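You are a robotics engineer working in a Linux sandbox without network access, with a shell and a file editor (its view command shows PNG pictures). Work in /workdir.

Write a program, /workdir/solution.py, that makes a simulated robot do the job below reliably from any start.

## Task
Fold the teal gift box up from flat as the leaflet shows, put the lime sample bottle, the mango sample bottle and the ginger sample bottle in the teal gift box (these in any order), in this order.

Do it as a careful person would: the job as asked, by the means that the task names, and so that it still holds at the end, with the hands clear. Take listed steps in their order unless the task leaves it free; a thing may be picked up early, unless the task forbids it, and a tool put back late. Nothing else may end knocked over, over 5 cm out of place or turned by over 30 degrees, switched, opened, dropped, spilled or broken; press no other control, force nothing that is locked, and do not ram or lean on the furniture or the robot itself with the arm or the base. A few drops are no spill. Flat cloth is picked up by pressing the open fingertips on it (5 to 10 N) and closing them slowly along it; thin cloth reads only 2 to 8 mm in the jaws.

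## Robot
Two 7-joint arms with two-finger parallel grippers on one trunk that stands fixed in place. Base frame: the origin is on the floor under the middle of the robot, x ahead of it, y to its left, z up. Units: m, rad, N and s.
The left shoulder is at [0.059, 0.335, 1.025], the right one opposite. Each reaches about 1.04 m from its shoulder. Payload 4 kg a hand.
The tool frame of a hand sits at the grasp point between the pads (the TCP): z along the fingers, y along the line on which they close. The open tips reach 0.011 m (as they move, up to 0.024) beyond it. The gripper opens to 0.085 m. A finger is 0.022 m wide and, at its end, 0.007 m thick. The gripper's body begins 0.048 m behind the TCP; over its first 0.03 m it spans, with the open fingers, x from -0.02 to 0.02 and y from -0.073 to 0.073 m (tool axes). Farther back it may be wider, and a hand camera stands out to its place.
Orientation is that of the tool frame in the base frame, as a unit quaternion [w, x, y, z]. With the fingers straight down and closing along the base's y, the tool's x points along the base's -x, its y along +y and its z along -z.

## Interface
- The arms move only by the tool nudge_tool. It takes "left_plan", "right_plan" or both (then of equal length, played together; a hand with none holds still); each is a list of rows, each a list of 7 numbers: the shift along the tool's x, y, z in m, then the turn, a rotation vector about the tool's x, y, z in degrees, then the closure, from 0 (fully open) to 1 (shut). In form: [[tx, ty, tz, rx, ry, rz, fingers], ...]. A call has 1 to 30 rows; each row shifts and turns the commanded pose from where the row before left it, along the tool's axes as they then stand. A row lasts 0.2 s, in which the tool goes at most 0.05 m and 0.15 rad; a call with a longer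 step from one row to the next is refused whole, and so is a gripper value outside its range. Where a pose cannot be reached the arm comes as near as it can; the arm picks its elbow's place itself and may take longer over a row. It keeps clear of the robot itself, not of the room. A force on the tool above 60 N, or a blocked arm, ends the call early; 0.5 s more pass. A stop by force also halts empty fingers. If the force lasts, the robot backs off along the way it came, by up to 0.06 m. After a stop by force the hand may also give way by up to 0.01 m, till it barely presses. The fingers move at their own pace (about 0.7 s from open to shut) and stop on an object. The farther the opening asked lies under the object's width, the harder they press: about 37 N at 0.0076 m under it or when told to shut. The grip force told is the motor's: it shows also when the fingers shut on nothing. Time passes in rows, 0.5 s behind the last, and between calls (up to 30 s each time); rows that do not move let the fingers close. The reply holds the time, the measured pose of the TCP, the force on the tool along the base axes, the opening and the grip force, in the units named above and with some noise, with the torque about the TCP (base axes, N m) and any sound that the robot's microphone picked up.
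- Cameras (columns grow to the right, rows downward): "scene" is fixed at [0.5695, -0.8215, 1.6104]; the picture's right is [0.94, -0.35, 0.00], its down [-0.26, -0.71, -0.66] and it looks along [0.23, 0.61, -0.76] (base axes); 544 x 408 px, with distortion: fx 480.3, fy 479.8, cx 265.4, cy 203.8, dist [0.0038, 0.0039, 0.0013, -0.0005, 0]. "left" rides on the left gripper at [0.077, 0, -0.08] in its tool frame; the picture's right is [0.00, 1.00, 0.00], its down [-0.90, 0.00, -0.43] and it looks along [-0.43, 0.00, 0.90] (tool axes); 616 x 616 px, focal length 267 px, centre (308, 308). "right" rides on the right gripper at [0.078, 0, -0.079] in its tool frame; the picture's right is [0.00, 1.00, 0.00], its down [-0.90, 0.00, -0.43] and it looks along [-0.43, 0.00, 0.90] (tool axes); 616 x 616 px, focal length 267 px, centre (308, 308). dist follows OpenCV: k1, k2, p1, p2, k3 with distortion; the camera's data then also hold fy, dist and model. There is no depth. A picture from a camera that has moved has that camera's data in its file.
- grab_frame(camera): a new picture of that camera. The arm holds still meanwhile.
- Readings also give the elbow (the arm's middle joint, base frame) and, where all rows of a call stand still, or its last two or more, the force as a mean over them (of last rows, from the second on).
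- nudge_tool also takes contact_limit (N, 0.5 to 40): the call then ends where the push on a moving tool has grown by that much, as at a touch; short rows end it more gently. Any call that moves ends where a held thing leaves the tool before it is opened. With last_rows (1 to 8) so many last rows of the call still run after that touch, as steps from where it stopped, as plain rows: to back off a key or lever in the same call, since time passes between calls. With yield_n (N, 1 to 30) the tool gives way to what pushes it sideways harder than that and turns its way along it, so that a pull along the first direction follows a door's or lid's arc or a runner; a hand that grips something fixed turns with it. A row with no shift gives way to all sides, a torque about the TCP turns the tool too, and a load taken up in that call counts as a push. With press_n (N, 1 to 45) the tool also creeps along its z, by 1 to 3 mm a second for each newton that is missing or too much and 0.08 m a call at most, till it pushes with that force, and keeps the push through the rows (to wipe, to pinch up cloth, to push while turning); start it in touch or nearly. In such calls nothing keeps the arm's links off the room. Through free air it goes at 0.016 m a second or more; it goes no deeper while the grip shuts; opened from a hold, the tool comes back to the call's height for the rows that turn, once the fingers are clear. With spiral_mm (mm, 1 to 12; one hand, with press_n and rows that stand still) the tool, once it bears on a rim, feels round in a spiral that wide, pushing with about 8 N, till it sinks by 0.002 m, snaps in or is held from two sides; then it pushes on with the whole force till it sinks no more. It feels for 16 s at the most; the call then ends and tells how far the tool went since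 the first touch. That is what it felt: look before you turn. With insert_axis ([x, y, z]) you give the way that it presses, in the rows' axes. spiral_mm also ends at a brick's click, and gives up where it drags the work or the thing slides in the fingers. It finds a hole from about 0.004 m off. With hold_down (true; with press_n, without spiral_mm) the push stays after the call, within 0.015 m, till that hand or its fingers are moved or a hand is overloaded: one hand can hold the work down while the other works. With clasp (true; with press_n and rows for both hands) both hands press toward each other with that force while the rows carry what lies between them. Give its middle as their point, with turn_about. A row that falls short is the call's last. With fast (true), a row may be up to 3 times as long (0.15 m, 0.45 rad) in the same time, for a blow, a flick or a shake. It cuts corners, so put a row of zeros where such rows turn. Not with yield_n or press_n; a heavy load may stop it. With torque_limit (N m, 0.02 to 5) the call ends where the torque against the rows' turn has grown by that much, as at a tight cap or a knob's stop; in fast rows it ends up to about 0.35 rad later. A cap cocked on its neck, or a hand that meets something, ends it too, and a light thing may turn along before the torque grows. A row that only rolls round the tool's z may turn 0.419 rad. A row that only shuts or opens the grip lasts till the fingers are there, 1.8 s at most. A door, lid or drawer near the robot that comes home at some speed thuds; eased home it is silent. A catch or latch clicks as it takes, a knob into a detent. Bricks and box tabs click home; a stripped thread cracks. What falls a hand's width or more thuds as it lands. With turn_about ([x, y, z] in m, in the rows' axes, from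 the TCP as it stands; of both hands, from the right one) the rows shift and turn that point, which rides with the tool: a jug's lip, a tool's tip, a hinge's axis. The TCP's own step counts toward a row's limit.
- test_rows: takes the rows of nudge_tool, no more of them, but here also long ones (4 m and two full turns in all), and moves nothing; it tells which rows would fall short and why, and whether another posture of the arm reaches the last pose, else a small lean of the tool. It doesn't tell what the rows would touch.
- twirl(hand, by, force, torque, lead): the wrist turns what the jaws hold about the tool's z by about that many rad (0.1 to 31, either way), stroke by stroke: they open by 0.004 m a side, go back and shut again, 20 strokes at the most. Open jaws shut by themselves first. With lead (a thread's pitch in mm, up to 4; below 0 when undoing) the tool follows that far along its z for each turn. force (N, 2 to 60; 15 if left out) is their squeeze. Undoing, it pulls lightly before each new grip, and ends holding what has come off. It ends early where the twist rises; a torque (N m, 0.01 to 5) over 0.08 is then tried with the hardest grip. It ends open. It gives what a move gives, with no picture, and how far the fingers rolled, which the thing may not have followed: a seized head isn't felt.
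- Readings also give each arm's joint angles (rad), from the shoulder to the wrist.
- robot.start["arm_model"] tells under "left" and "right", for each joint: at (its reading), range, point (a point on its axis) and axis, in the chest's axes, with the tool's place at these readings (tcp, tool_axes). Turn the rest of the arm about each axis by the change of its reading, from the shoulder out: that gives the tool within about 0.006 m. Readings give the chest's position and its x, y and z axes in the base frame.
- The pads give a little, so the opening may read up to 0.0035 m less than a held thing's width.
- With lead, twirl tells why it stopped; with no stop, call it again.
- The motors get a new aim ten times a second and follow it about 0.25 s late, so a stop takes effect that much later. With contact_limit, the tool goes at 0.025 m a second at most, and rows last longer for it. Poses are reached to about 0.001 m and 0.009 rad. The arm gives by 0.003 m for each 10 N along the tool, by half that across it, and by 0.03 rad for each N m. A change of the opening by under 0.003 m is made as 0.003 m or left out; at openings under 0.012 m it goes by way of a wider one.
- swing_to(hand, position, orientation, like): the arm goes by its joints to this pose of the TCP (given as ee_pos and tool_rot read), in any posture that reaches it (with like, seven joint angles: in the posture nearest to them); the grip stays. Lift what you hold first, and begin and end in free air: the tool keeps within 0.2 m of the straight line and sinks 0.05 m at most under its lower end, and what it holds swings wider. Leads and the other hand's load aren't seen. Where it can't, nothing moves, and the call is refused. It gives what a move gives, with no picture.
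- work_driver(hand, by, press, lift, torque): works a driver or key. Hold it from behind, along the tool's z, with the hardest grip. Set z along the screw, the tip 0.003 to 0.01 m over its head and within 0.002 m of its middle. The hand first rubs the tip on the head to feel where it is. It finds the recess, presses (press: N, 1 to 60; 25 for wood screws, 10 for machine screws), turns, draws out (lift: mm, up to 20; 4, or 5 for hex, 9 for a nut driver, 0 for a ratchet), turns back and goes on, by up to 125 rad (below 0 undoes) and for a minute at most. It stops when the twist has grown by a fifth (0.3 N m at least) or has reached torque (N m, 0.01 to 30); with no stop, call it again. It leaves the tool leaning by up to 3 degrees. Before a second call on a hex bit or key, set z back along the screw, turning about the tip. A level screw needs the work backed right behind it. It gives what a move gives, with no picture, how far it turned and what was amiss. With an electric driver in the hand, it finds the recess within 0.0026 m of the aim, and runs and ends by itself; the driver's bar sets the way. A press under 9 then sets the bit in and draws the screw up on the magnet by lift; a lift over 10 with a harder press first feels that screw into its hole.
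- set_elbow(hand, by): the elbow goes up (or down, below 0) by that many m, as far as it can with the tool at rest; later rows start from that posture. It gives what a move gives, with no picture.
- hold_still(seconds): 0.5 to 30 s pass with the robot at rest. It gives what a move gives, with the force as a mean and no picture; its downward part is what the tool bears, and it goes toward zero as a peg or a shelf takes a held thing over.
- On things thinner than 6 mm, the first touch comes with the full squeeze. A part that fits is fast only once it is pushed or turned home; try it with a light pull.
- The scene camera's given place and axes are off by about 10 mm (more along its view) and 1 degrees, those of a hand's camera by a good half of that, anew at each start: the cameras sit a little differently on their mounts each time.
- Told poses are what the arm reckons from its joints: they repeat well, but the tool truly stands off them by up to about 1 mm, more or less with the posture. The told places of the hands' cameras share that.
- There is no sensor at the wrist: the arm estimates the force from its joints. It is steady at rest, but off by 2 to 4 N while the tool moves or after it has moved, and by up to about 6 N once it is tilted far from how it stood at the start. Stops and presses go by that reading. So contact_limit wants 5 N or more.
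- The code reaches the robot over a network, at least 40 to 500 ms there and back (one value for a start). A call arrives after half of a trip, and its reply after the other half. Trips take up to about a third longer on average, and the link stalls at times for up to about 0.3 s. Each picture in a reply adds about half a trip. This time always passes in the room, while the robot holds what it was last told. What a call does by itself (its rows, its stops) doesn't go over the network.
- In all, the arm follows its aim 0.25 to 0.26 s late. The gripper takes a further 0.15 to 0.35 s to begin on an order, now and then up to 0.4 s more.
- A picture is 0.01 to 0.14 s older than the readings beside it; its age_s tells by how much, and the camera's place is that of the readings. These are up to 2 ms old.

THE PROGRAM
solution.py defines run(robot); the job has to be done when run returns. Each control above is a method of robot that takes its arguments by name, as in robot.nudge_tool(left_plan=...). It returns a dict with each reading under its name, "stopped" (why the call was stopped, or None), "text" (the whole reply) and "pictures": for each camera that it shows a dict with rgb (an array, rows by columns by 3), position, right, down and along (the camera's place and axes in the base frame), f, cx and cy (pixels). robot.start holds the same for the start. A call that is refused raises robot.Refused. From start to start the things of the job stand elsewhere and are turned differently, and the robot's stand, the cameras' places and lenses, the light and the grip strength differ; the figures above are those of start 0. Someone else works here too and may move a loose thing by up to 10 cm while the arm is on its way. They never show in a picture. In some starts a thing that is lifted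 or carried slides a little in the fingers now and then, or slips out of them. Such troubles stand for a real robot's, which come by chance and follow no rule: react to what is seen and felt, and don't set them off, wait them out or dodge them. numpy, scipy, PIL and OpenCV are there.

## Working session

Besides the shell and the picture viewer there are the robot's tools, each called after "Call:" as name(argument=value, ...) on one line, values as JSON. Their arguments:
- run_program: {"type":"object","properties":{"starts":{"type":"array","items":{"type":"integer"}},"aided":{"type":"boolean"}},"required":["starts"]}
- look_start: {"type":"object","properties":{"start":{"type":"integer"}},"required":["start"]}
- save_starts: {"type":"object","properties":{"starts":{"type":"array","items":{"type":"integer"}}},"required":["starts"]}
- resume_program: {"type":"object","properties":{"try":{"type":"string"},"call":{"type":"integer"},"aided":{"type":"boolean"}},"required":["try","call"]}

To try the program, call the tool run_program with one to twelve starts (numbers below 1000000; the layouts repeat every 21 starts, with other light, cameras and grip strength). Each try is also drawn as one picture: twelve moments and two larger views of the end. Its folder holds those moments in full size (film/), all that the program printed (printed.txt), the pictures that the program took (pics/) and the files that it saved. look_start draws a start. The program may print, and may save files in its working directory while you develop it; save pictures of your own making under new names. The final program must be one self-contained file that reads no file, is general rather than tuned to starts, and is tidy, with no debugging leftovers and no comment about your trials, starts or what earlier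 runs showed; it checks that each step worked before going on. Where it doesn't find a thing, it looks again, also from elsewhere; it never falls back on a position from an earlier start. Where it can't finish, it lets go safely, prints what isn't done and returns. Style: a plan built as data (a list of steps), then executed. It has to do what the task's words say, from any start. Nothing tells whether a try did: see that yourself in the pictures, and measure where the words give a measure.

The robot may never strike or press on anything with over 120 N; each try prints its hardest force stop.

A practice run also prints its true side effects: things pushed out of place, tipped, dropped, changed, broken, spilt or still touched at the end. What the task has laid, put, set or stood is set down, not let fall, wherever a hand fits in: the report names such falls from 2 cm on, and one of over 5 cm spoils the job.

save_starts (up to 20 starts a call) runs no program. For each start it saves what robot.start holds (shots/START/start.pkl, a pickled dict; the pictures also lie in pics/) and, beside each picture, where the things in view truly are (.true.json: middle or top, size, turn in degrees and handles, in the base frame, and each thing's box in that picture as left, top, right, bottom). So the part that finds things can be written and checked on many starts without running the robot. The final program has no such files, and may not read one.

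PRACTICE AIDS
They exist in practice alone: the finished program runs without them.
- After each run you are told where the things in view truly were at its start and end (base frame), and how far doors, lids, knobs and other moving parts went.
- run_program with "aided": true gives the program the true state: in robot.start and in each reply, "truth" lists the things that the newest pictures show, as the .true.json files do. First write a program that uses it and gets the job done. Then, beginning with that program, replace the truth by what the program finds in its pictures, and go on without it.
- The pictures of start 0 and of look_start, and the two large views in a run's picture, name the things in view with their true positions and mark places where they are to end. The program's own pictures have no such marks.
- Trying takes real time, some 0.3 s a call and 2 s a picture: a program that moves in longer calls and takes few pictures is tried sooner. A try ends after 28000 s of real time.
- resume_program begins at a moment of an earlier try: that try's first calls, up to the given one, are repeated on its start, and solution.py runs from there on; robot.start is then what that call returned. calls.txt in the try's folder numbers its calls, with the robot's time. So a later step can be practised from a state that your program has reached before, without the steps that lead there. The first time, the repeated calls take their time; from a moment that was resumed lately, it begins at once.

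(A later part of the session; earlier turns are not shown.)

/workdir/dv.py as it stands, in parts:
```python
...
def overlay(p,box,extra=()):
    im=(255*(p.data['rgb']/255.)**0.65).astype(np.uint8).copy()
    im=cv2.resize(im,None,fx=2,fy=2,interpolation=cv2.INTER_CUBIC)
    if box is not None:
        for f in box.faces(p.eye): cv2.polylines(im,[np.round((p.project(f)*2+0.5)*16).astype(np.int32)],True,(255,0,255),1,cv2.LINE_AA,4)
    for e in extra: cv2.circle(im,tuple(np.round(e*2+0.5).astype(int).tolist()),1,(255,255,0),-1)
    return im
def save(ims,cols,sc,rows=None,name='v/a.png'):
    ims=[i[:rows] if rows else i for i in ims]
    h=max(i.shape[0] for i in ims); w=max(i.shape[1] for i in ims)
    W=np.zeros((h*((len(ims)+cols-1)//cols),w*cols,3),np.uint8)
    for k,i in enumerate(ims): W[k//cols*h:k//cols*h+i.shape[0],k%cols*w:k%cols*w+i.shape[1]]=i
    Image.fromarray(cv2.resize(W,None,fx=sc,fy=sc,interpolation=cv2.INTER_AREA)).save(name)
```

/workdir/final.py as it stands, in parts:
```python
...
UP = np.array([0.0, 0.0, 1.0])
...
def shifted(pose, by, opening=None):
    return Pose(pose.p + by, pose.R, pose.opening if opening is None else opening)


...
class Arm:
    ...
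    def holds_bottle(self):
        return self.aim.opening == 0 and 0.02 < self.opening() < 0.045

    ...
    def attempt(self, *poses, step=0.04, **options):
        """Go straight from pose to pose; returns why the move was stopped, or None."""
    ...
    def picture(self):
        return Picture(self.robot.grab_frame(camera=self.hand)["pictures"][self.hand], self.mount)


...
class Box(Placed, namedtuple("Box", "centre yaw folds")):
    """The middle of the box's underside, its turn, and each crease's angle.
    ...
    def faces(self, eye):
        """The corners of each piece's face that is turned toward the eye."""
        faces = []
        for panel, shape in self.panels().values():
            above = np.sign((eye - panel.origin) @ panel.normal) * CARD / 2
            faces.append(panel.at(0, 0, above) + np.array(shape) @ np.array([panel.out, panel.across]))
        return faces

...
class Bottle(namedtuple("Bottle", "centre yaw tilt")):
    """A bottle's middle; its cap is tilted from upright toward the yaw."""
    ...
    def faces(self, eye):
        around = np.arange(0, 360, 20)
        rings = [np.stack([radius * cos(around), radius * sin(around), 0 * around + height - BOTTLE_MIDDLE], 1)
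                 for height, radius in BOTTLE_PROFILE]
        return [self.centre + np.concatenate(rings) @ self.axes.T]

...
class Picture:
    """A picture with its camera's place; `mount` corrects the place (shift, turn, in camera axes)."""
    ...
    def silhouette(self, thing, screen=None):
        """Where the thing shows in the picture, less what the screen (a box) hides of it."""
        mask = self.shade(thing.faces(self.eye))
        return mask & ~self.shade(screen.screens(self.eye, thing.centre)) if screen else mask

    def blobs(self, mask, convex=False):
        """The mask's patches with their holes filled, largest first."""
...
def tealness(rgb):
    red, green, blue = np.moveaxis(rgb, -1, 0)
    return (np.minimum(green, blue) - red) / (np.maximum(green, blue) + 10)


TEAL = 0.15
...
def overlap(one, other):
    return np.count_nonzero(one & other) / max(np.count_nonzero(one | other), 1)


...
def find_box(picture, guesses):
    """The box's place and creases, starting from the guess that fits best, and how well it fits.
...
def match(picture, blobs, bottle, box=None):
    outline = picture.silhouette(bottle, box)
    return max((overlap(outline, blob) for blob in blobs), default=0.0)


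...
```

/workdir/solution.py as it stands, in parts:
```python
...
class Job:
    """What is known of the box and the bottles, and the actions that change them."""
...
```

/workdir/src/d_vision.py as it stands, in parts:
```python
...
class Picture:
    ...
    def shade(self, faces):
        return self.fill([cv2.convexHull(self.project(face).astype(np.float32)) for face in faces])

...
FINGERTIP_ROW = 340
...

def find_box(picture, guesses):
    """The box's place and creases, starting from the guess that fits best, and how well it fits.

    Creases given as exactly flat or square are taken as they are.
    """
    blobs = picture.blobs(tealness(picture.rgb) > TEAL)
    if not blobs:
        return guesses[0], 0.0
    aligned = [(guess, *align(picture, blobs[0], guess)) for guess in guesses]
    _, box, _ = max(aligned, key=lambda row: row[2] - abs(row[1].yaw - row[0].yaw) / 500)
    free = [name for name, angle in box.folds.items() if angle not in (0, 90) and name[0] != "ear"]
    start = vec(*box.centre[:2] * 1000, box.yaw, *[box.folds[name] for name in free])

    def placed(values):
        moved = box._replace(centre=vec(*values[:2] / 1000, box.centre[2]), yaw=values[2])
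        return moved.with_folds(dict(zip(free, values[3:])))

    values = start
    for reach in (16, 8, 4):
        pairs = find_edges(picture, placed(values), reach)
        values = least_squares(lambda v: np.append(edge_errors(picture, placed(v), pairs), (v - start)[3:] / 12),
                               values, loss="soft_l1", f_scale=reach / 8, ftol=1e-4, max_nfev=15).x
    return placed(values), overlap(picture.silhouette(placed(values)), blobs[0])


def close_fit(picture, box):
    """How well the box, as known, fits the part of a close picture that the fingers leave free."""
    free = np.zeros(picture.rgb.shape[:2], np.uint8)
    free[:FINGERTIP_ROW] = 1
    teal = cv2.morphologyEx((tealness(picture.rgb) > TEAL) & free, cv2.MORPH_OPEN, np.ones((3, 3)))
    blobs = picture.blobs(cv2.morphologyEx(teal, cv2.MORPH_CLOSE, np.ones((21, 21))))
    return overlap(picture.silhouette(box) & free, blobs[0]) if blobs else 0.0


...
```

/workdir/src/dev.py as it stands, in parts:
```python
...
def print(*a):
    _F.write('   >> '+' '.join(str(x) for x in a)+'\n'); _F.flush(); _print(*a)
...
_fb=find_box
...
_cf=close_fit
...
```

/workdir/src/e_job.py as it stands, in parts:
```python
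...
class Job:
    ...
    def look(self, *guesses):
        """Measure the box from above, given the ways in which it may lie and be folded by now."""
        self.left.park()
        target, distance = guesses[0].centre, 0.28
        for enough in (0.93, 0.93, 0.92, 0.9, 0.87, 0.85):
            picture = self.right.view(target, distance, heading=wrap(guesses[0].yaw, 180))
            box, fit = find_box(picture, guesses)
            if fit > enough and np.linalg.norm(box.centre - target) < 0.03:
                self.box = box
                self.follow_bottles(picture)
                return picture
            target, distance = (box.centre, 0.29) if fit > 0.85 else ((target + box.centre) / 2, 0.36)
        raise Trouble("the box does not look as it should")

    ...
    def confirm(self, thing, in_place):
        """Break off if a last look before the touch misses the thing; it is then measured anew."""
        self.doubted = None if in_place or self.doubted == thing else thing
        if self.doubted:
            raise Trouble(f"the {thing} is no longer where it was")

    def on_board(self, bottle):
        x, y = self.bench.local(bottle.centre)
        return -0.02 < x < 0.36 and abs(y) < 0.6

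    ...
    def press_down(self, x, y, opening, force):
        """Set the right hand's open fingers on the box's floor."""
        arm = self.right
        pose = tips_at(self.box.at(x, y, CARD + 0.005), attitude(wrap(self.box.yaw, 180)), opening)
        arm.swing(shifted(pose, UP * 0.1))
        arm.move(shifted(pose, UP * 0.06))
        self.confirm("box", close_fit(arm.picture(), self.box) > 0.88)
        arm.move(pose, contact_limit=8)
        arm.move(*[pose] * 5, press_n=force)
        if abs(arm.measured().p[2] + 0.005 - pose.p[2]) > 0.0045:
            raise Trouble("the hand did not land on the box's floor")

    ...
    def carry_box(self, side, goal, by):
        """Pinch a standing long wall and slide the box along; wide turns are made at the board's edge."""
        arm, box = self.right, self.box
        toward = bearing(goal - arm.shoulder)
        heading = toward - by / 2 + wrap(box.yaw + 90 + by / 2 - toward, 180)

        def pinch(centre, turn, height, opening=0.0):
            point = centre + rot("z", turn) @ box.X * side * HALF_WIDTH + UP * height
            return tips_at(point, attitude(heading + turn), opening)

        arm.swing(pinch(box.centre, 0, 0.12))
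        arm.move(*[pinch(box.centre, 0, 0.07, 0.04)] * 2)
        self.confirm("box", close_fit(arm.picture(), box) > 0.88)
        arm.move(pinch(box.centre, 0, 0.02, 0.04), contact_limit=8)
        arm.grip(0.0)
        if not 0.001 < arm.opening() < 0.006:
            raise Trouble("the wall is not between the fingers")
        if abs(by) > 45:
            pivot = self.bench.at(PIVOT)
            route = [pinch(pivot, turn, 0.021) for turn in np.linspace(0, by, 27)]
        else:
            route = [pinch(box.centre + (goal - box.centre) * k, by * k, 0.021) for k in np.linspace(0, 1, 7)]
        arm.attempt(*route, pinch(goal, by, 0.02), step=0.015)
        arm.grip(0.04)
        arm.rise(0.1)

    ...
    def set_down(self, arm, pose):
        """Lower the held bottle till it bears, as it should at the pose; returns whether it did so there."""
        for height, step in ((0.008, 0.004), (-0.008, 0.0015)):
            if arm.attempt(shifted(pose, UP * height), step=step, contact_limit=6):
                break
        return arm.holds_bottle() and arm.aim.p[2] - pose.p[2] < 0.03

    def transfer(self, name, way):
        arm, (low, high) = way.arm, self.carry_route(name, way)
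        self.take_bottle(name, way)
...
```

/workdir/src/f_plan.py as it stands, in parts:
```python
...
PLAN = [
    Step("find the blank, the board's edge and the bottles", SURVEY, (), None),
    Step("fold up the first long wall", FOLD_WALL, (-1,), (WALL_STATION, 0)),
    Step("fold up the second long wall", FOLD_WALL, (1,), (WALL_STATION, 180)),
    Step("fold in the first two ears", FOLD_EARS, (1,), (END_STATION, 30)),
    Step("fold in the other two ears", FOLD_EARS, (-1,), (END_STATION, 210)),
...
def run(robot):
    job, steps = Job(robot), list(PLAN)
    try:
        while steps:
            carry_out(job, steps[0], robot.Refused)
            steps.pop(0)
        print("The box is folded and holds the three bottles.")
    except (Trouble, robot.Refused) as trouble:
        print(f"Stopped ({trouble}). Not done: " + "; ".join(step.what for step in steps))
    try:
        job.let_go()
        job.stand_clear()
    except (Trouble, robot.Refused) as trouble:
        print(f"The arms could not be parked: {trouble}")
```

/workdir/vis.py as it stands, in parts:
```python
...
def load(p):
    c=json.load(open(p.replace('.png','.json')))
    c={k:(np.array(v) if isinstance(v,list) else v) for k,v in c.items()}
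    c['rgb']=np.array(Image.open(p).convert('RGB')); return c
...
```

```bash
cd /workdir && cat src/dev.py | head -120; cat sm; cat dv.py; ls runs | tail -30
```

```text
# ---- dev logging proxy
import pickle, time
SHORT={'front wall':'F','back wall':'B','right front ear':'rfe','right back ear':'rbe','left front ear':'lfe','left back ear':'lbe','right outer wall':'rO','right wall top':'rT','right inner wall':'rI','left outer wall':'lO','left wall top':'lT','left inner wall':'lI'}
_F=open('log.txt','w'); _print=print
def print(*a):
    _F.write('   >> '+' '.join(str(x) for x in a)+'\n'); _F.flush(); _print(*a)
class Spy:
    def __init__(s,robot):
        s.seen={}; s._r=robot; s.start=robot.start; s.Refused=robot.Refused; s.n=0; s.T={}; s.shots=[]; s.see(robot.start); s.last=''
        for c,p in robot.start.get('pictures',{}).items(): s.shots.append((0,c,p,dict(s.T)))
    def see(s,r):
        t=r.get('truth'); s.now={}
        for x in ((t['things'] if isinstance(t,dict) else t) if t else []): s.T[x['name']]=x; s.now[x['name']]=x
    def tr(s):
        o=[]; b=s.now.get('teal gift box')
        if b: o.append(f"({b['centre'][0]*1e3:.0f},{b['centre'][1]*1e3:.0f},{b['centre'][2]*1e3:.0f},y{b['yaw']+90:.0f},t{b['tilt']})")
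        for k,v in SHORT.items():
            x=s.now.get('teal gift box '+k)
            if x: o.append(f"{v}={x['now']:.0f}")
        for k in('lime','mango','ginger'):
            x=s.now.get(k+' sample bottle')
            if x: o.append(f"{k[0]}({x['centre'][0]*1e3:.0f},{x['centre'][1]*1e3:.0f},{x['centre'][2]*1e3:.0f},t{x.get('tilt')})")
        out=[]
        for x in o:
            k=x.split('=')[0] if '=' in x else x.split('(')[0]
            if s.seen.get(k,k+'=0')!=x: out.append(x)
            s.seen[k]=x
        return ' '.join(out)
    def __getattr__(s,name):
        f=getattr(s._r,name)
        def g(**k):
            import sys
            fr=sys._getframe(1); who=[]
            while fr and len(who)<1:
                if fr.f_code.co_name not in('attempt','trace','rise','park','view','move','swing','grip','picture','go','<lambda>','<listcomp>'): who.append(f'{fr.f_code.co_name}:{fr.f_lineno}')
                fr=fr.f_back
            try: r=f(**k)
            except s.Refused as e:
                _F.write(f'REFUSED {who} {name} {e}\n'); _F.flush(); raise
            s.n+=1; s.see(r)
            if name=='grab_frame':
                s.shots.append((s.n,k['camera'],r['pictures'][k['camera']],dict(s.T)))
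                _F.write(f"[{s.n}] pic {k['camera']} {who[0]} | {s.tr()}\n"); _F.flush(); return r
            if name=='test_rows': _F.write(f"[{s.n}] test {r['text'][:200]}\n"); return r
            h=k.get('hand') or ('left' if 'left_plan' in k else 'right')
            ex=' '.join(l for l in r['text'].split('\n') if not l.startswith(('time_s','left_','right_','chest','left joints','right joints')))
            import re; ex=re.sub(r'stops so far: \d+|stopped in |\((left|right) hand\)','',ex); ex=ex.replace("the force on the tool changed by as much as was asked; the commanded pose now lies on the row's line, as far along as the tool got",'touch').replace('the commanded pose is now the measured one','')
            p=r[h+'_ee_pos']
            _F.write(f"[{s.n}] {r['time_s']:.0f} {who[0]} {name[:2]} {h[0].upper()}({p[0]*1e3:.0f},{p[1]*1e3:.0f},{p[2]*1e3:.0f}) F({','.join(f'{x:.0f}' for x in r[h+'_force'])}) w{r[h+'_gripper_width']*1e3:.1f}"+(f" q({' '.join(f'{x:.1f}' for x in r[h+'_joint angles'])})" if name=='swing_to' else '')+f" {ex[:200]} | {s.tr()}\n"); _F.flush()
            return r
        return g
def _note(*a): _F.write('   .. '+' '.join(str(x) for x in a)+'\n'); _F.flush()
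_fb=find_box
def find_box(p,g):
    b,f=_fb(p,g); _note('box',np.round(b.centre*1e3,1),round(float(b.yaw),1),'fit',round(f,3),' '.join(f"{k[0][0]}{k[1]:+d}{k[2]:+d}={v:.0f}".replace('+1','+').replace('-1','-',2 if k[1]*k[2]>0 and k[1]<0 else int(min(k[1:])<0)).replace('+0','') for k,v in b.folds.items())); return b,f
_fbo=find_bottle
def find_bottle(p,n,l,pl):
    b,f=_fbo(p,n,l,pl)
    if b: _note(n,np.round(b.centre*1e3),b.tilt,round(f,2))
    return b,f
_ea=ear_angle
def ear_angle(p,b,e):
    a=_ea(p,b,e); _note(e,a); return a
_cal=calibrate
def calibrate(p,b):
    r=_cal(p,b); _note('cal',np.round(r[0].centre*1e3,1),round(r[0].yaw,2),len(r[2]),round(np.mean(abs(r[2])<1),3)); return r
_co=carry_out
def carry_out(job,step,refused):
    import copy
    if 'into place' in step.what:
        _F.write(f'-- {job.left.robot.n} place {step.arguments}\n'); return _co(job,step,refused)
    if RESUME and not _STATES:
        n,what,st=[x for x in pickle.load(open(f'/workdir/runs/{RESUME[0]}/states.pkl','rb')) if x[0]==RESUME[1]][-1]
        if what!=step.what and not (FROM and FROM in step.what): return True
        job.box=Box(*st['box']); job.bench=Bench(*st['bench']); job.stowed=st['stowed']
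        job.bottles={k:Bottle(*v) for k,v in st['bottles'].items()}; job.left.mount,job.right.mount=st['mounts']; job.left.robot.n=n
        for arm in (job.left,job.right):
            if arm.opening()<0.004: arm.aim=arm.aim._replace(opening=0.0)
        HOOK(job)
    _F.write(f'== {job.left.robot.n} {step.what}\n')
    _STATES.append((job.left.robot.n,step.what,dict(box=job.box and tuple(copy.deepcopy(job.box)),bench=job.bench and tuple(job.bench),stowed=set(job.stowed),bottles={k:tuple(v) for k,v in job.bottles.items()},mounts=(job.left.mount,job.right.mount))))
    pickle.dump(_STATES,open('states.pkl','wb'))
    if STOP and STOP in step.what: raise _Stop
    return _co(job,step,refused)
_STATES=[]; RESUME=None; STOP=None; FROM=None
class _Stop(Exception): pass
def HOOK(job): pass
_run=run
def run(robot):
    spy=Spy(robot)
    try: _run(spy)
    except _Stop: pass
    finally: pickle.dump(spy.shots,open('shots.pkl','wb'))
_pt=Job.plan_transfer
def _plan(self,name):
    t=time.time(); w=_pt(self,name)
    if w: _note('way',name,w.arm.hand,'lean',round(np.degrees(np.arccos(-w.grip[2,2]))),'yaws',round(w.start.yaw),round(w.end.yaw),'tilt',w.start.tilt,'to',np.round(np.array(self.box.local(w.end.centre))*1e3),round(time.time()-t,1),'s')
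    return w
Job.plan_transfer=_plan
_cf=close_fit
def close_fit(p,b):
    f=_cf(p,b); _note('close',round(f,3)); return f
_fol=Job.follow_bottles
def _follow(self,p):
    global find_bottle
    old=dict(self.bottles); keep=find_bottle; find_bottle=_fbo
    try: _fol(self,p)
    finally: find_bottle=keep
    for k in old:
        if old[k] is not self.bottles[k]: print('FOLLOW',k,np.round(old[k].centre*1e3),np.round(self.bottles[k].centre*1e3))
Job.follow_bottles=_follow
#!/bin/bash
# short summary of the runs with the given prefix
cd /workdir; for d in runs/$1*; do echo "### $d"; grep -E ">>|REFUSED|hardest at" $d/log.txt | grep -vE "^\[" | cut -c1-220; echo -n "close: "; grep "\.\. close" $d/log.txt | awk '{printf "%s ",$3}'; echo; echo -n "clicks: "; grep -o "heard: [a-z, ]*" $d/log.txt | tr '\n' ';'; echo; grep -E "^(==|--)" $d/log.txt | awk '{printf "%s%s ",($1=="--"?"p":""),$2}'; echo; grep "\.\. box" $d/log.txt | tail -1; done
import pickle,numpy as np,cv2,time,glob,json
from PIL import Image
np.set_printoptions(precision=2,suppress=True,linewidth=200)
for f in sorted(glob.glob('/workdir/src/[a-h]_*.py')): exec(compile(open(f).read(),f,'exec'))
def overlay(p,box,extra=()):
    im=(255*(p.data['rgb']/255.)**0.65).astype(np.uint8).copy()
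    im=cv2.resize(im,None,fx=2,fy=2,interpolation=cv2.INTER_CUBIC)
    if box is not None:
        for f in box.faces(p.eye): cv2.polylines(im,[np.round((p.project(f)*2+0.5)*16).astype(np.int32)],True,(255,0,255),1,cv2.LINE_AA,4)
    for e in extra: cv2.circle(im,tuple(np.round(e*2+0.5).astype(int).tolist()),1,(255,255,0),-1)
    return im
def save(ims,cols,sc,rows=None,name='v/a.png'):
    ims=[i[:rows] if rows else i for i in ims]
    h=max(i.shape[0] for i in ims); w=max(i.shape[1] for i in ims)
    W=np.zeros((h*((len(ims)+cols-1)//cols),w*cols,3),np.uint8)
    for k,i in enumerate(ims): W[k//cols*h:k//cols*h+i.shape[0],k%cols*w:k%cols*w+i.shape[1]]=i
    Image.fromarray(cv2.resize(W,None,fx=sc,fy=sc,interpolation=cv2.INTER_AREA)).save(name)
026_start0
027_start0
028_start0
029_start1
029_start2
029_start4
029_start6
030_start0
030_start14
030_start2
030_start7
030_start8
030_start9
031_start14
032_start10
032_start11
032_start12
032_start15
032_start16
032_start20
033_start12
034_start12
035_start12
036_start17
036_start18
036_start19
036_start3
036_start5
037_start19
038_start18
```

```bash
cd /workdir && for d in runs/032* runs/03[4-8]*; do echo $d; grep -h -i "find_box\|fit" $d/printed.txt | grep -i "box" | tail -8 | cut -c1-150; done 2>/dev/null | head -120
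```

```text
runs/032_start10
runs/032_start11
runs/032_start12
runs/032_start15
runs/032_start16
runs/032_start20
runs/034_start12
runs/035_start12
runs/036_start17
runs/036_start18
runs/036_start19
runs/036_start3
runs/036_start5
runs/037_start19
runs/038_start18
```

```bash
cd /workdir && for d in runs/032* runs/03[4-8]*; do echo -n "$d: "; grep "\.\. box" $d/log.txt | grep -o "fit [0-9.]*" | awk '{printf "%s ",$2}'; echo; done
```

```text
runs/032_start10: 0.975 0.98 0.978 0.959 0.952 0.956 0.954 0.953 0.966 0.973 0.96 0.979 0.983 0.978 0.981 0.978 0.979 0.974 0.886 0.89 0.881 0.887 0.886 0.877 0.891 0.87 0.876 0.882 
runs/032_start11: 0.989 0.987 0.987 0.961 0.964 0.957 0.975 0.969 0.987 0.982 0.982 0.981 0.981 0.981 0.981 0.893 0.891 0.891 0.897 0.89 0.812 0.891 0.894 0.889 0.892 
runs/032_start12: 0.989 0.987 0.988 0.989 0.968 0.988 0.968 0.974 0.97 0.967 0.983 0.975 0.981 0.977 0.989 0.987 0.986 0.982 0.986 0.983 0.981 0.984 
runs/032_start15: 0.988 0.987 0.989 0.971 0.968 0.971 0.966 0.981 0.973 0.989 0.986 0.987 0.99 0.984 0.986 0.985 0.981 0.979 
runs/032_start16: 0.985 0.987 0.984 0.967 0.966 0.963 0.961 0.979 0.971 0.984 0.984 0.982 0.982 0.986 0.982 0.977 0.978 
runs/032_start20: 0.984 0.987 0.986 0.964 0.964 0.963 0.962 0.96 0.98 0.966 0.985 0.983 0.981 0.985 0.984 0.978 0.977 0.978 0.896 0.889 0.976 0.976 
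runs/034_start12: 
runs/035_start12: 
runs/036_start17: 0.97 0.98 0.972 0.973 0.96 0.947 0.954 0.969 0.963 0.979 0.977 0.974 0.972 0.942 0.97 0.972 0.973 0.967 0.968 0.971 0.888 0.891 0.895 0.89 0.883 0.886 0.893 0.887 0.891 0.892 0.895 0.891 0.886 0.883 0.892 
runs/036_start18: 0.982 0.987 0.985 0.985 0.969 0.963 0.961 0.98 0.972 0.988 0.985 0.988 0.982 0.984 0.984 0.984 0.981 0.98 0.982 0.981 0.982 0.981 0.983 0.983 0.983 0.873 0.885 0.884 0.887 0.882 
runs/036_start19: 0.987 0.99 0.986 0.985 0.971 0.966 0.963 0.978 0.97 0.989 0.988 0.983 0.984 0.977 0.984 0.979 0.981 0.985 0.978 0.902 0.888 0.896 0.899 0.898 0.909 0.906 0.898 0.9 0.898 0.9 0.898 0.897 0.904 
runs/036_start3: 0.985 0.988 0.983 0.97 0.965 0.963 0.98 0.969 0.99 0.987 0.987 0.985 0.949 0.98 0.982 0.982 0.977 0.978 0.901 0.9 0.976 0.901 0.979 0.906 0.975 0.977 
runs/036_start5: 0.986 0.988 0.987 0.982 0.973 0.962 0.973 0.984 0.974 0.989 0.985 0.984 0.986 0.958 0.982 0.984 0.986 0.983 0.985 0.983 0.977 0.983 
runs/037_start19: 0.902 0.903 0.902 0.901 0.907 0.907 0.895 0.904 
runs/038_start18: 0.985 0.984 0.984 0.984 0.984 
```

```bash
cd /workdir && cat > t11.py <<'EOF'
from dv import *
import re,sys
for run in sys.argv[1:]:
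    d='runs/'+run
    shots=pickle.load(open(d+'/shots.pkl','rb')); states=pickle.load(open(d+'/states.pkl','rb'))
    log=open(d+'/log.txt').read().split('\n')
    looks=[int(re.match(r'\[(\d+)\]',l).group(1)) for l in log if re.match(r'\[\d+\] pic right look',l)]
    st=[s for s in states if 'bottle in' in s[1]]
    if not st: continue
    n0=st[0][0]; S=st[0][2]; box=Box(*S['box']); out=[]; ims=[]
    for n,c,p,T in shots:
        if n in looks and n>n0:
            pic=Picture(p,S['mounts'][1]); b,f=find_box(pic,[box])
            teal=cv2.morphologyEx((tealness(pic.rgb)>TEAL).astype(np.uint8),cv2.MORPH_OPEN,np.ones((3,3)))
            bl=pic.blobs(cv2.morphologyEx(teal,cv2.MORPH_CLOSE,np.ones((21,21))))
            out.append(f'{f:.2f}/{overlap(pic.silhouette(b),bl[0]):.2f}')
            if f<0.9 and len(ims)<2:
                im=overlay(pic,b); m=cv2.resize(pic.blobs(tealness(pic.rgb)>TEAL)[0],None,fx=2,fy=2); im[m>0,0]=160; ims.append(im[200:900,300:950])
    print(run,' '.join(out))
    if ims: save(ims,2,0.7,name='v/a.png')
EOF
python3 t11.py 032_start10 032_start12 032_start20 036_start17 036_start18 036_start19 036_start3 032_start11
```

```text
032_start10 0.97/0.97 0.89/0.98 0.89/0.98 0.88/0.97 0.89/0.97 0.89/0.97 0.88/0.88 0.89/0.97 0.87/0.88 0.87/0.97 0.88/0.89
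032_start12 0.98/0.98 0.98/0.98 0.98/0.98
032_start20 0.98/0.98 0.98/0.98 0.90/0.97 0.89/0.98 0.98/0.98 0.97/0.98
036_start17 0.97/0.97 0.97/0.97 0.97/0.97 0.97/0.97 0.89/0.97 0.89/0.97 0.90/0.97 0.89/0.97 0.88/0.97 0.89/0.89 0.89/0.97 0.89/0.96 0.89/0.97 0.89/0.97 0.89/0.97 0.89/0.97 0.89/0.96 0.88/0.97 0.89/0.97
036_start18 0.98/0.98 0.98/0.98 0.98/0.98 0.98/0.98 0.98/0.98 0.98/0.98 0.98/0.98 0.98/0.98 0.98/0.98 0.87/0.88 0.88/0.89 0.88/0.89 0.89/0.89 0.88/0.89
036_start19 0.98/0.98 0.98/0.99 0.98/0.98 0.90/0.91 0.89/0.90 0.90/0.98 0.90/0.98 0.90/0.90 0.91/0.98 0.90/0.98 0.90/0.90 0.90/0.97 0.90/0.98 0.90/0.98 0.90/0.91 0.90/0.91 0.90/0.98
036_start3 0.98/0.98 0.98/0.98 0.98/0.98 0.90/0.98 0.90/0.98 0.98/0.98 0.90/0.98 0.98/0.98 0.91/0.98 0.97/0.98 0.98/0.98
032_start11 0.98/0.98 0.90/0.90 0.89/0.90 0.89/0.90 0.90/0.90 0.89/0.90 0.81/0.90 0.89/0.98 0.90/0.90 0.89/0.90 0.89/0.90
```

View /workdir/v/a.png

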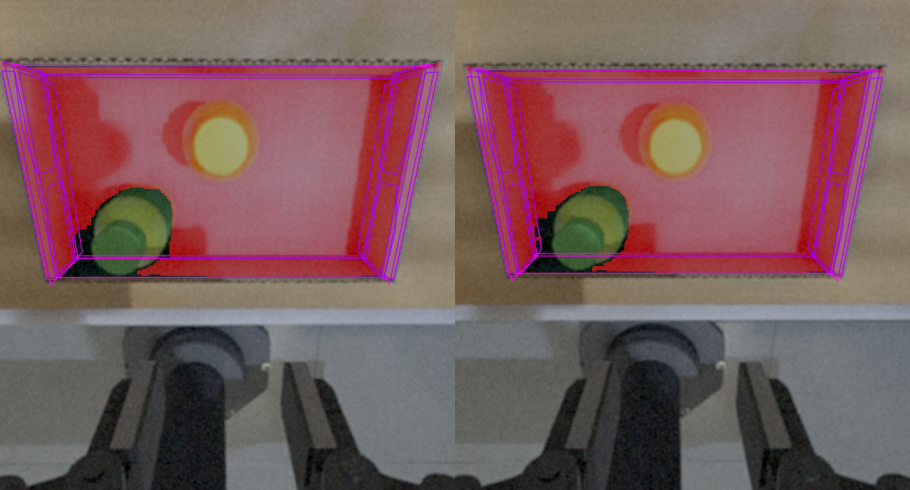

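```bash
cd /workdir && python3 - <<'EOF'
import re
p='src/d_vision.py'; s=open(p).read()
s=s.replace('''def find_box(picture, guesses):
    """The box's place and creases, starting from the guess that fits best, and how well it fits.

    Creases given as exactly flat or square are taken as they are.
    """''','''def uncovered(picture, bottles):
    """The part of the picture that the bottles leave free."""
    return 1 - picture.shade([face for bottle in bottles for face in bottle.faces(picture.eye)])


def find_box(picture, guesses, bottles):
    """The box's place and creases, starting from the guess that fits best, and how well it fits.

    Creases given as exactly flat or square are taken as they are.
    """''')
s=s.replace('''    return placed(values), overlap(picture.silhouette(placed(values)), blobs[0])
''','''    seen = uncovered(picture, bottles)
    return placed(values), overlap(picture.silhouette(placed(values)) & seen, blobs[0] & seen)
''')
s=s.replace('''def close_fit(picture, box):
    """How well the box, as known, fits the part of a close picture that the fingers leave free."""
    free = np.zeros(picture.rgb.shape[:2], np.uint8)
    free[:FINGERTIP_ROW] = 1
    teal = cv2.morphologyEx((tealness(picture.rgb) > TEAL) & free, cv2.MORPH_OPEN, np.ones((3, 3)))
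    blobs = picture.blobs(cv2.morphologyEx(teal, cv2.MORPH_CLOSE, np.ones((21, 21))))
    return overlap(picture.silhouette(box) & free, blobs[0]) if blobs else 0.0
''','''def close_fit(picture, box, bottles):
    """How well the box, as known, fits the part of a close picture that fingers and bottles leave free."""
    teal = (tealness(picture.rgb) > TEAL).astype(np.uint8)
    seen = uncovered(picture, bottles)
    teal[FINGERTIP_ROW:] = seen[FINGERTIP_ROW:] = 0
    teal = cv2.morphologyEx(teal, cv2.MORPH_OPEN, np.ones((3, 3)))
    blobs = picture.blobs(cv2.morphologyEx(teal, cv2.MORPH_CLOSE, np.ones((21, 21))))
    return overlap(picture.silhouette(box) & seen, blobs[0] & seen) if blobs else 0.0
''')
open(p,'w').write(s)
p='src/e_job.py'; s=open(p).read()
s=s.replace("box, fit = find_box(picture, guesses)","box, fit = find_box(picture, guesses, self.bottles.values())")
s=s.replace('''        self.confirm("box", close_fit(arm.picture(), self.box) > 0.88)
''','''        self.confirm_box()
''')
s=s.replace('''        self.confirm("box", close_fit(arm.picture(), box) > 0.88)
''','''        self.confirm_box()
''')
s=s.replace('''    def on_board(self, bottle):
''','''    def confirm_box(self):
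        self.confirm("box", close_fit(self.right.picture(), self.box, self.bottles.values()) > 0.88)

    def on_board(self, bottle):
''')
s=s.replace('''        """Lower the held bottle till it bears, as it should at the pose; returns whether it did so there."""
        for height, step in ((0.008, 0.004), (-0.008, 0.0015)):
            if arm.attempt(shifted(pose, UP * height), step=step, contact_limit=6):
                break
''','''        """Lower the held bottle till it bears, as it should at the pose; returns whether it did so there.

        The slow second go also proves any touch that has ended the first.
        """
        for height, step in ((0.008, 0.004), (-0.008, 0.0015)):
            if arm.holds_bottle():
                arm.attempt(shifted(pose, UP * height), step=step, contact_limit=6)
''')
open(p,'w').write(s)
p='src/dev.py'; s=open(p).read()
s=s.replace("def find_box(p,g):\n    b,f=_fb(p,g);","def find_box(p,g,bo):\n    b,f=_fb(p,g,bo);").replace("def close_fit(p,b):\n    f=_cf(p,b);","def close_fit(p,b,bo):\n    f=_cf(p,b,bo);")
open(p,'w').write(s)
EOF
cat > t11.py <<'EOF'
from dv import *
import re,sys
for run in sys.argv[1:]:
    d='runs/'+run
    shots=pickle.load(open(d+'/shots.pkl','rb')); states=pickle.load(open(d+'/states.pkl','rb'))
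    log=open(d+'/log.txt').read().split('\n')
    looks=[int(re.match(r'\[(\d+)\]',l).group(1)) for l in log if re.match(r'\[\d+\] pic right look',l)]
    st=[s for s in states if 'bottle in' in s[1]]
    if not st: continue
    out=[]
    for n,c,p,T in shots:
        nxt=[s for s in st if s[0]>=n]
        if n in looks and n>st[0][0] and nxt:
            S=nxt[0][2]; box=Box(*S['box']); bo=[Bottle(*v) for v in S['bottles'].values()]
            pic=Picture(p,S['mounts'][1]); b,f=find_box(pic,[box],[]); b,g=find_box(pic,[box],bo)
            out.append(f'{f:.2f}/{g:.2f}')
    print(run,' '.join(out))
EOF
python3 t11.py 032_start10 032_start12 032_start20 036_start17 036_start18 036_start19 036_start3 032_start11; ./mk final
```

```text
032_start10 0.97/0.97 0.89/0.94 0.89/0.95 0.88/0.93 0.89/0.94 0.89/0.94
032_start12 0.98/0.98 0.98/0.98
032_start20 0.98/0.98 0.98/0.98 0.90/0.95 0.89/0.95 0.98/0.98
036_start17 0.97/0.97 0.97/0.97 0.97/0.96 0.97/0.97 0.89/0.94 0.89/0.95 0.90/0.95 0.89/0.94 0.88/0.94
036_start18 0.98/0.98 0.98/0.98
036_start19 0.98/0.98 0.98/0.98 0.98/0.97 0.90/0.95 0.89/0.93 0.90/0.94 0.90/0.95 0.90/0.95
036_start3 0.98/0.98 0.98/0.98 0.98/0.98 0.90/0.95 0.90/0.94 0.98/0.97 0.90/0.95 0.98/0.98
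032_start11 0.98/0.98 0.90/0.95 0.89/0.94 0.89/0.94 0.90/0.95 0.89/0.94
1269 solution.py
```

```bash
cd /workdir && python3 - <<'EOF'
p='src/f_plan.py'; s=open(p).read()
s=s.replace('''def run(robot):
    job, steps = Job(robot), list(PLAN)
''','''def run(robot):
    """Work through the plan; whatever stops it, the hands end free and clear."""
    job, steps = Job(robot), list(PLAN)
''')
s=s.replace('''    except (Trouble, robot.Refused) as trouble:
        print(f"Stopped''','''    except Exception as trouble:
        print(f"Stopped''')
open(p,'w').write(s)
EOF
./mk final; python3 -m pyflakes solution.py 2>&1 | head; awk 'length>120' solution.py | wc -l; grep -n "open(\|pickle\|truth" solution.py; md5sum solution.py; cp solution.py v/final_a.py
```

```text
1270 solution.py
python3.13: No module named pyflakes
0
f40fad83c703868fc1b453e2dafcc604  solution.py
```

Call:
run_program(starts=[100,101,102,103,104,105,106,107,108,109,110,111])

```text
start 100: the program ran to its end; ended at 722 s after 287 calls; force stops 0; side effects: none; picture: runs/039_start100/film.png
truly, at the start (base frame, m): teal gift box middle [0.675, -0.115, 0.723], turned -90.0 degrees; lime sample bottle middle [0.868, 0.144, 0.768], turned -76.0 degrees; teal gift box inside top [0.679, -0.115, 0.725], turned -90.0 degrees; mango sample bottle middle [0.775, 0.265, 0.768], turned -123.0 degrees; ginger sample bottle middle [0.858, -0.2, 0.768], turned 26.0 degrees; teal gift box front wall middle [0.589, -0.115, 0.723], turned to 0.0 degrees (shut 90.0, open 0.0); teal gift box right front ear middle [0.591, -0.252, 0.723], turned to 0.0 degrees (shut 90.0, open 0.0); teal gift box right outer wall middle [0.675, -0.253, 0.723], turned to 0.0 degrees (shut 90.0, open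 0.0); teal gift box right wall top middle [0.675, -0.28, 0.723], turned to 0.0 degrees (shut 90.0, open 0.0); teal gift box left front ear middle [0.591, 0.022, 0.723], turned to 0.0 degrees (shut 90.0, open 0.0); teal gift box left inner wall middle [0.675, 0.076, 0.723], turned to 0.0 degrees (shut 90.0, open 0.0); teal gift box right inner wall middle [0.675, -0.307, 0.723], turned to 0.0 degrees (shut 90.0, open 0.0); teal gift box left wall top middle [0.675, 0.05, 0.723], turned to 0.0 degrees (shut 90.0, open 0.0); bamboo board middle [0.73, -0.115, 0.722], turned -90.0 degrees; teal gift box left outer wall middle [0.675, 0.022, 0.723], turned to 0.0 degrees (shut 90.0, open 0.0); teal gift box back wall middle [0.761, -0.115, 0.723], turned to 0.0 degrees (shut 90.0, open 0.0)
truly, at the end (base frame, m): teal gift box middle [0.662, -0.114, 0.723], turned -90.0 degrees; lime sample bottle middle [0.688, -0.115, 0.771], turned -69.0 degrees; mango sample bottle middle [0.638, -0.062, 0.771], turned -123.0 degrees; ginger sample bottle middle [0.64, -0.166, 0.771], turned 13.0 degrees; teal gift box right wall top middle [0.662, -0.224, 0.771], turned to 92.1 degrees (shut 90.0, open 0.0); teal gift box right outer wall middle [0.662, -0.227, 0.748], turned to 89.4 degrees (shut 90.0, open 0.0); teal gift box front wall middle [0.6, -0.114, 0.748], turned to 89.8 degrees (shut 90.0, open 0.0); teal gift box back wall middle [0.724, -0.114, 0.748], turned to 89.6 degrees (shut 90.0, open 0.0); teal gift box left wall top middle [0.661, -0.004, 0.771], turned to 92.4 degrees (shut 90.0, open 0.0)
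truly, parts that move: teal gift box front wall turns from 90 (shut) to 0 (open) degrees: 0 at the start, 0 to 160.5 on the way, 89.8 at the end; teal gift box right front ear turns from 90 (shut) to 0 (open) degrees: 0 at the start, -76.1 to 167.3 on the way, 89.5 at the end; teal gift box right outer wall turns from 90 (shut) to 0 (open) degrees: 0 at the start, 0 to 90.6 on the way, 89.4 at the end; teal gift box right wall top turns from 90 (shut) to 0 (open) degrees: 0 at the start, 0 to 93.8 on the way, 92.1 at the end; teal gift box left front ear turns from 90 (shut) to 0 (open) degrees: 0 at the start, -76.1 to 172 on the way, 89.5 at the end; teal gift box left inner wall turns from 90 (shut) to 0 (open) degrees: 0 at the start, 0 to 108.1 on the way, 86.7 at the end; teal gift box right inner wall turns from 90 (shut) to 0 (open) degrees: 0 at the start, 0 to 110.1 on the way, 87 at the end; teal gift box left wall top turns from 90 (shut) to 0 (open) degrees: 0 at the start, 0 to 97.6 on the way, 92.4 at the end
The box is folded and holds the three bottles.

start 101: the program ran to its end; ended at 703 s after 275 calls; force stops 0; side effects: none; picture: runs/039_start101/film.png
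truly, at the start (base frame, m): teal gift box middle [0.68, -0.07, 0.723], turned -90.0 degrees; lime sample bottle middle [0.762, 0.296, 0.768], turned -30.0 degrees; teal gift box inside top [0.684, -0.07, 0.725], turned -90.0 degrees; mango sample bottle middle [0.747, 0.221, 0.768], turned -78.0 degrees; ginger sample bottle middle [0.864, -0.281, 0.768], turned 10.0 degrees; teal gift box right front ear middle [0.596, -0.208, 0.723], turned to 0.0 degrees (shut 90.0, open 0.0); teal gift box front wall middle [0.594, -0.071, 0.723], turned to 0.0 degrees (shut 90.0, open 0.0); teal gift box right outer wall middle [0.68, -0.208, 0.723], turned to 0.0 degrees (shut 90.0, open 0.0); teal gift box right wall top middle [0.681, -0.235, 0.723], turned to 0.0 degrees (shut 90.0, open 0.0); teal gift box right inner wall middle [0.681, -0.262, 0.723], turned to 0.0 degrees (shut 90.0, open 0.0); teal gift box left front ear middle [0.595, 0.066, 0.723], turned to 0.0 degrees (shut 90.0, open 0.0); teal gift box right back ear middle [0.765, -0.207, 0.723], turned to 0.0 degrees (shut 90.0, open 0.0); bamboo board middle [0.735, -0.07, 0.722], turned -90.0 degrees; teal gift box left inner wall middle [0.679, 0.121, 0.723], turned to 0.0 degrees (shut 90.0, open 0.0); teal gift box left wall top middle [0.679, 0.095, 0.723], turned to 0.0 degrees (shut 90.0, open 0.0); teal gift box back wall middle [0.765, -0.07, 0.723], turned to 0.0 degrees (shut 90.0, open 0.0)
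truly, at the end (base frame, m): teal gift box middle [0.666, -0.068, 0.723], turned -89.0 degrees; lime sample bottle middle [0.643, -0.015, 0.771], turned -29.0 degrees; mango sample bottle middle [0.694, -0.068, 0.771], turned -96.0 degrees; ginger sample bottle middle [0.644, -0.122, 0.771], turned 6.0 degrees; teal gift box right wall top middle [0.668, -0.179, 0.771], turned to 92.1 degrees (shut 90.0, open 0.0); teal gift box right outer wall middle [0.668, -0.182, 0.748], turned to 89.4 degrees (shut 90.0, open 0.0); teal gift box front wall middle [0.605, -0.069, 0.748], turned to 89.8 degrees (shut 90.0, open 0.0); teal gift box left wall top middle [0.665, 0.042, 0.771], turned to 92.4 degrees (shut 90.0, open 0.0); teal gift box left outer wall middle [0.665, 0.045, 0.748], turned to 89.4 degrees (shut 90.0, open 0.0); teal gift box left inner wall middle [0.665, 0.038, 0.748], turned to 86.8 degrees (shut 90.0, open 0.0)
truly, parts that move: teal gift box right front ear turns from 90 (shut) to 0 (open) degrees: 0 at the start, -76.1 to 165.9 on the way, 89.5 at the end; teal gift box front wall turns from 90 (shut) to 0 (open) degrees: 0 at the start, 0 to 160.5 on the way, 89.8 at the end; teal gift box right outer wall turns from 90 (shut) to 0 (open) degrees: 0 at the start, 0 to 90.6 on the way, 89.4 at the end; teal gift box right wall top turns from 90 (shut) to 0 (open) degrees: 0 at the start, 0 to 93.8 on the way, 92.1 at the end; teal gift box right inner wall turns from 90 (shut) to 0 (open) degrees: 0 at the start, 0 to 110.1 on the way, 87 at the end; teal gift box left front ear turns from 90 (shut) to 0 (open) degrees: 0 at the start, -76.1 to 170.9 on the way, 89.5 at the end; teal gift box right back ear turns from 90 (shut) to 0 (open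) degrees: 0 at the start, -77 to 171.6 on the way, 89.5 at the end; teal gift box left inner wall turns from 90 (shut) to 0 (open) degrees: 0 at the start, 0 to 108.7 on the way, 86.8 at the end
The box is folded and holds the three bottles.

start 102: the program ran to its end; ended at 460 s after 177 calls; force stops 0; side effects: none; picture: runs/039_start102/film.png
truly, at the start (base frame, m): teal gift box middle [0.675, -0.165, 0.723], turned -90.0 degrees; lime sample bottle middle [0.676, 0.15, 0.768], turned -176.0 degrees; teal gift box inside top [0.679, -0.165, 0.725], turned -90.0 degrees; mango sample bottle middle [0.764, 0.203, 0.768], turned -167.0 degrees; ginger sample bottle middle [0.821, -0.384, 0.768], turned -38.0 degrees; teal gift box front wall middle [0.589, -0.165, 0.723], turned to 0.0 degrees (shut 90.0, open 0.0); teal gift box right front ear middle [0.591, -0.302, 0.723], turned to 0.0 degrees (shut 90.0, open 0.0); teal gift box left front ear middle [0.591, -0.028, 0.723], turned to 0.0 degrees (shut 90.0, open 0.0); teal gift box right outer wall middle [0.675, -0.303, 0.723], turned to 0.0 degrees (shut 90.0, open 0.0); teal gift box left inner wall middle [0.675, 0.027, 0.723], turned to 0.0 degrees (shut 90.0, open 0.0); teal gift box right wall top middle [0.675, -0.33, 0.723], turned to 0.0 degrees (shut 90.0, open 0.0); teal gift box left wall top middle [0.675, 0.0, 0.723], turned to 0.0 degrees (shut 90.0, open 0.0); teal gift box right inner wall middle [0.675, -0.357, 0.723], turned to 0.0 degrees (shut 90.0, open 0.0); teal gift box left outer wall middle [0.675, -0.027, 0.723], turned to 0.0 degrees (shut 90.0, open 0.0); bamboo board middle [0.73, -0.165, 0.722], turned -90.0 degrees; teal gift box back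 wall middle [0.761, -0.165, 0.723], turned to 0.0 degrees (shut 90.0, open 0.0)
truly, at the end (base frame, m): teal gift box middle [0.611, -0.166, 0.723], turned -59.0 degrees; lime sample bottle middle [0.677, 0.15, 0.768], turned -176.0 degrees; teal gift box inside top [0.615, -0.164, 0.725], turned -59.0 degrees; mango sample bottle middle [0.765, 0.203, 0.768], turned -167.0 degrees; ginger sample bottle middle [0.822, -0.384, 0.768], turned -38.0 degrees; teal gift box front wall middle [0.556, -0.199, 0.748], turned to 84.1 degrees (shut 90.0, open 0.0); teal gift box right front ear middle [0.611, -0.32, 0.745], turned to -34.6 degrees (shut 90.0, open 0.0); teal gift box left front ear middle [0.523, -0.09, 0.749], turned to 87.9 degrees (shut 90.0, open 0.0); teal gift box right outer wall middle [0.681, -0.284, 0.724], turned to 0.3 degrees (shut 90.0, open 0.0); teal gift box right wall top middle [0.695, -0.308, 0.724], turned to 0.0 degrees (shut 90.0, open 0.0); teal gift box back wall middle [0.666, -0.134, 0.748], turned to 84.7 degrees (shut 90.0, open 0.0); teal gift box right inner wall middle [0.709, -0.331, 0.724], turned to 0.0 degrees (shut 90.0, open 0.0); teal gift box left back ear middle [0.585, -0.051, 0.749], turned to 84.8 degrees (shut 90.0, open 0.0); teal gift box left outer wall middle [0.541, -0.048, 0.724], turned to 0.3 degrees (shut 90.0, open 0.0); teal gift box right back ear middle [0.745, -0.242, 0.745], turned to -29.0 degrees (shut 90.0, open 0.0); teal gift box left wall top middle [0.527, -0.025, 0.724], turned to -0.0 degrees (shut 90.0, open 0.0)
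truly, parts that move: teal gift box front wall turns from 90 (shut) to 0 (open) degrees: 0 at the start, 0 to 159.8 on the way, 84.1 at the end; teal gift box right front ear turns from 90 (shut) to 0 (open) degrees: 0 at the start, -72.8 to 0 on the way, -34.6 at the end; teal gift box left front ear turns from 90 (shut) to 0 (open) degrees: 0 at the start, -72.8 to 172 on the way, 87.9 at the end; teal gift box right outer wall turns from 90 (shut) to 0 (open) degrees: 0 at the start, 0 to 0.5 on the way, 0.3 at the end; teal gift box left inner wall turns from 90 (shut) to 0 (open) degrees: 0 at the start, 0 to 0 on the way, -0 at the end; teal gift box right wall top turns from 90 (shut) to 0 (open) degrees: 0 at the start, 0 to 0 on the way, 0 at the end; teal gift box left wall top turns from 90 (shut) to 0 (open) degrees: 0 at the start, 0 to 0 on the way, -0 at the end; teal gift box right inner wall turns from 90 (shut) to 0 (open) degrees: 0 at the start, 0 to 0 on the way, 0 at the end
Stopped (no attempt to bring the box into place succeeded). Not done: fold in the other two ears; roll the first end over its ears and lock it; roll the second end over its ears and lock it; set the box back on the board; put the first bottle in the box; put the second bottle in the box; put the third bottle in the box

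start 103: the program ran to its end; ended at 644 s after 275 calls; force stops 0; side effects: none; picture: runs/039_start103/film.png
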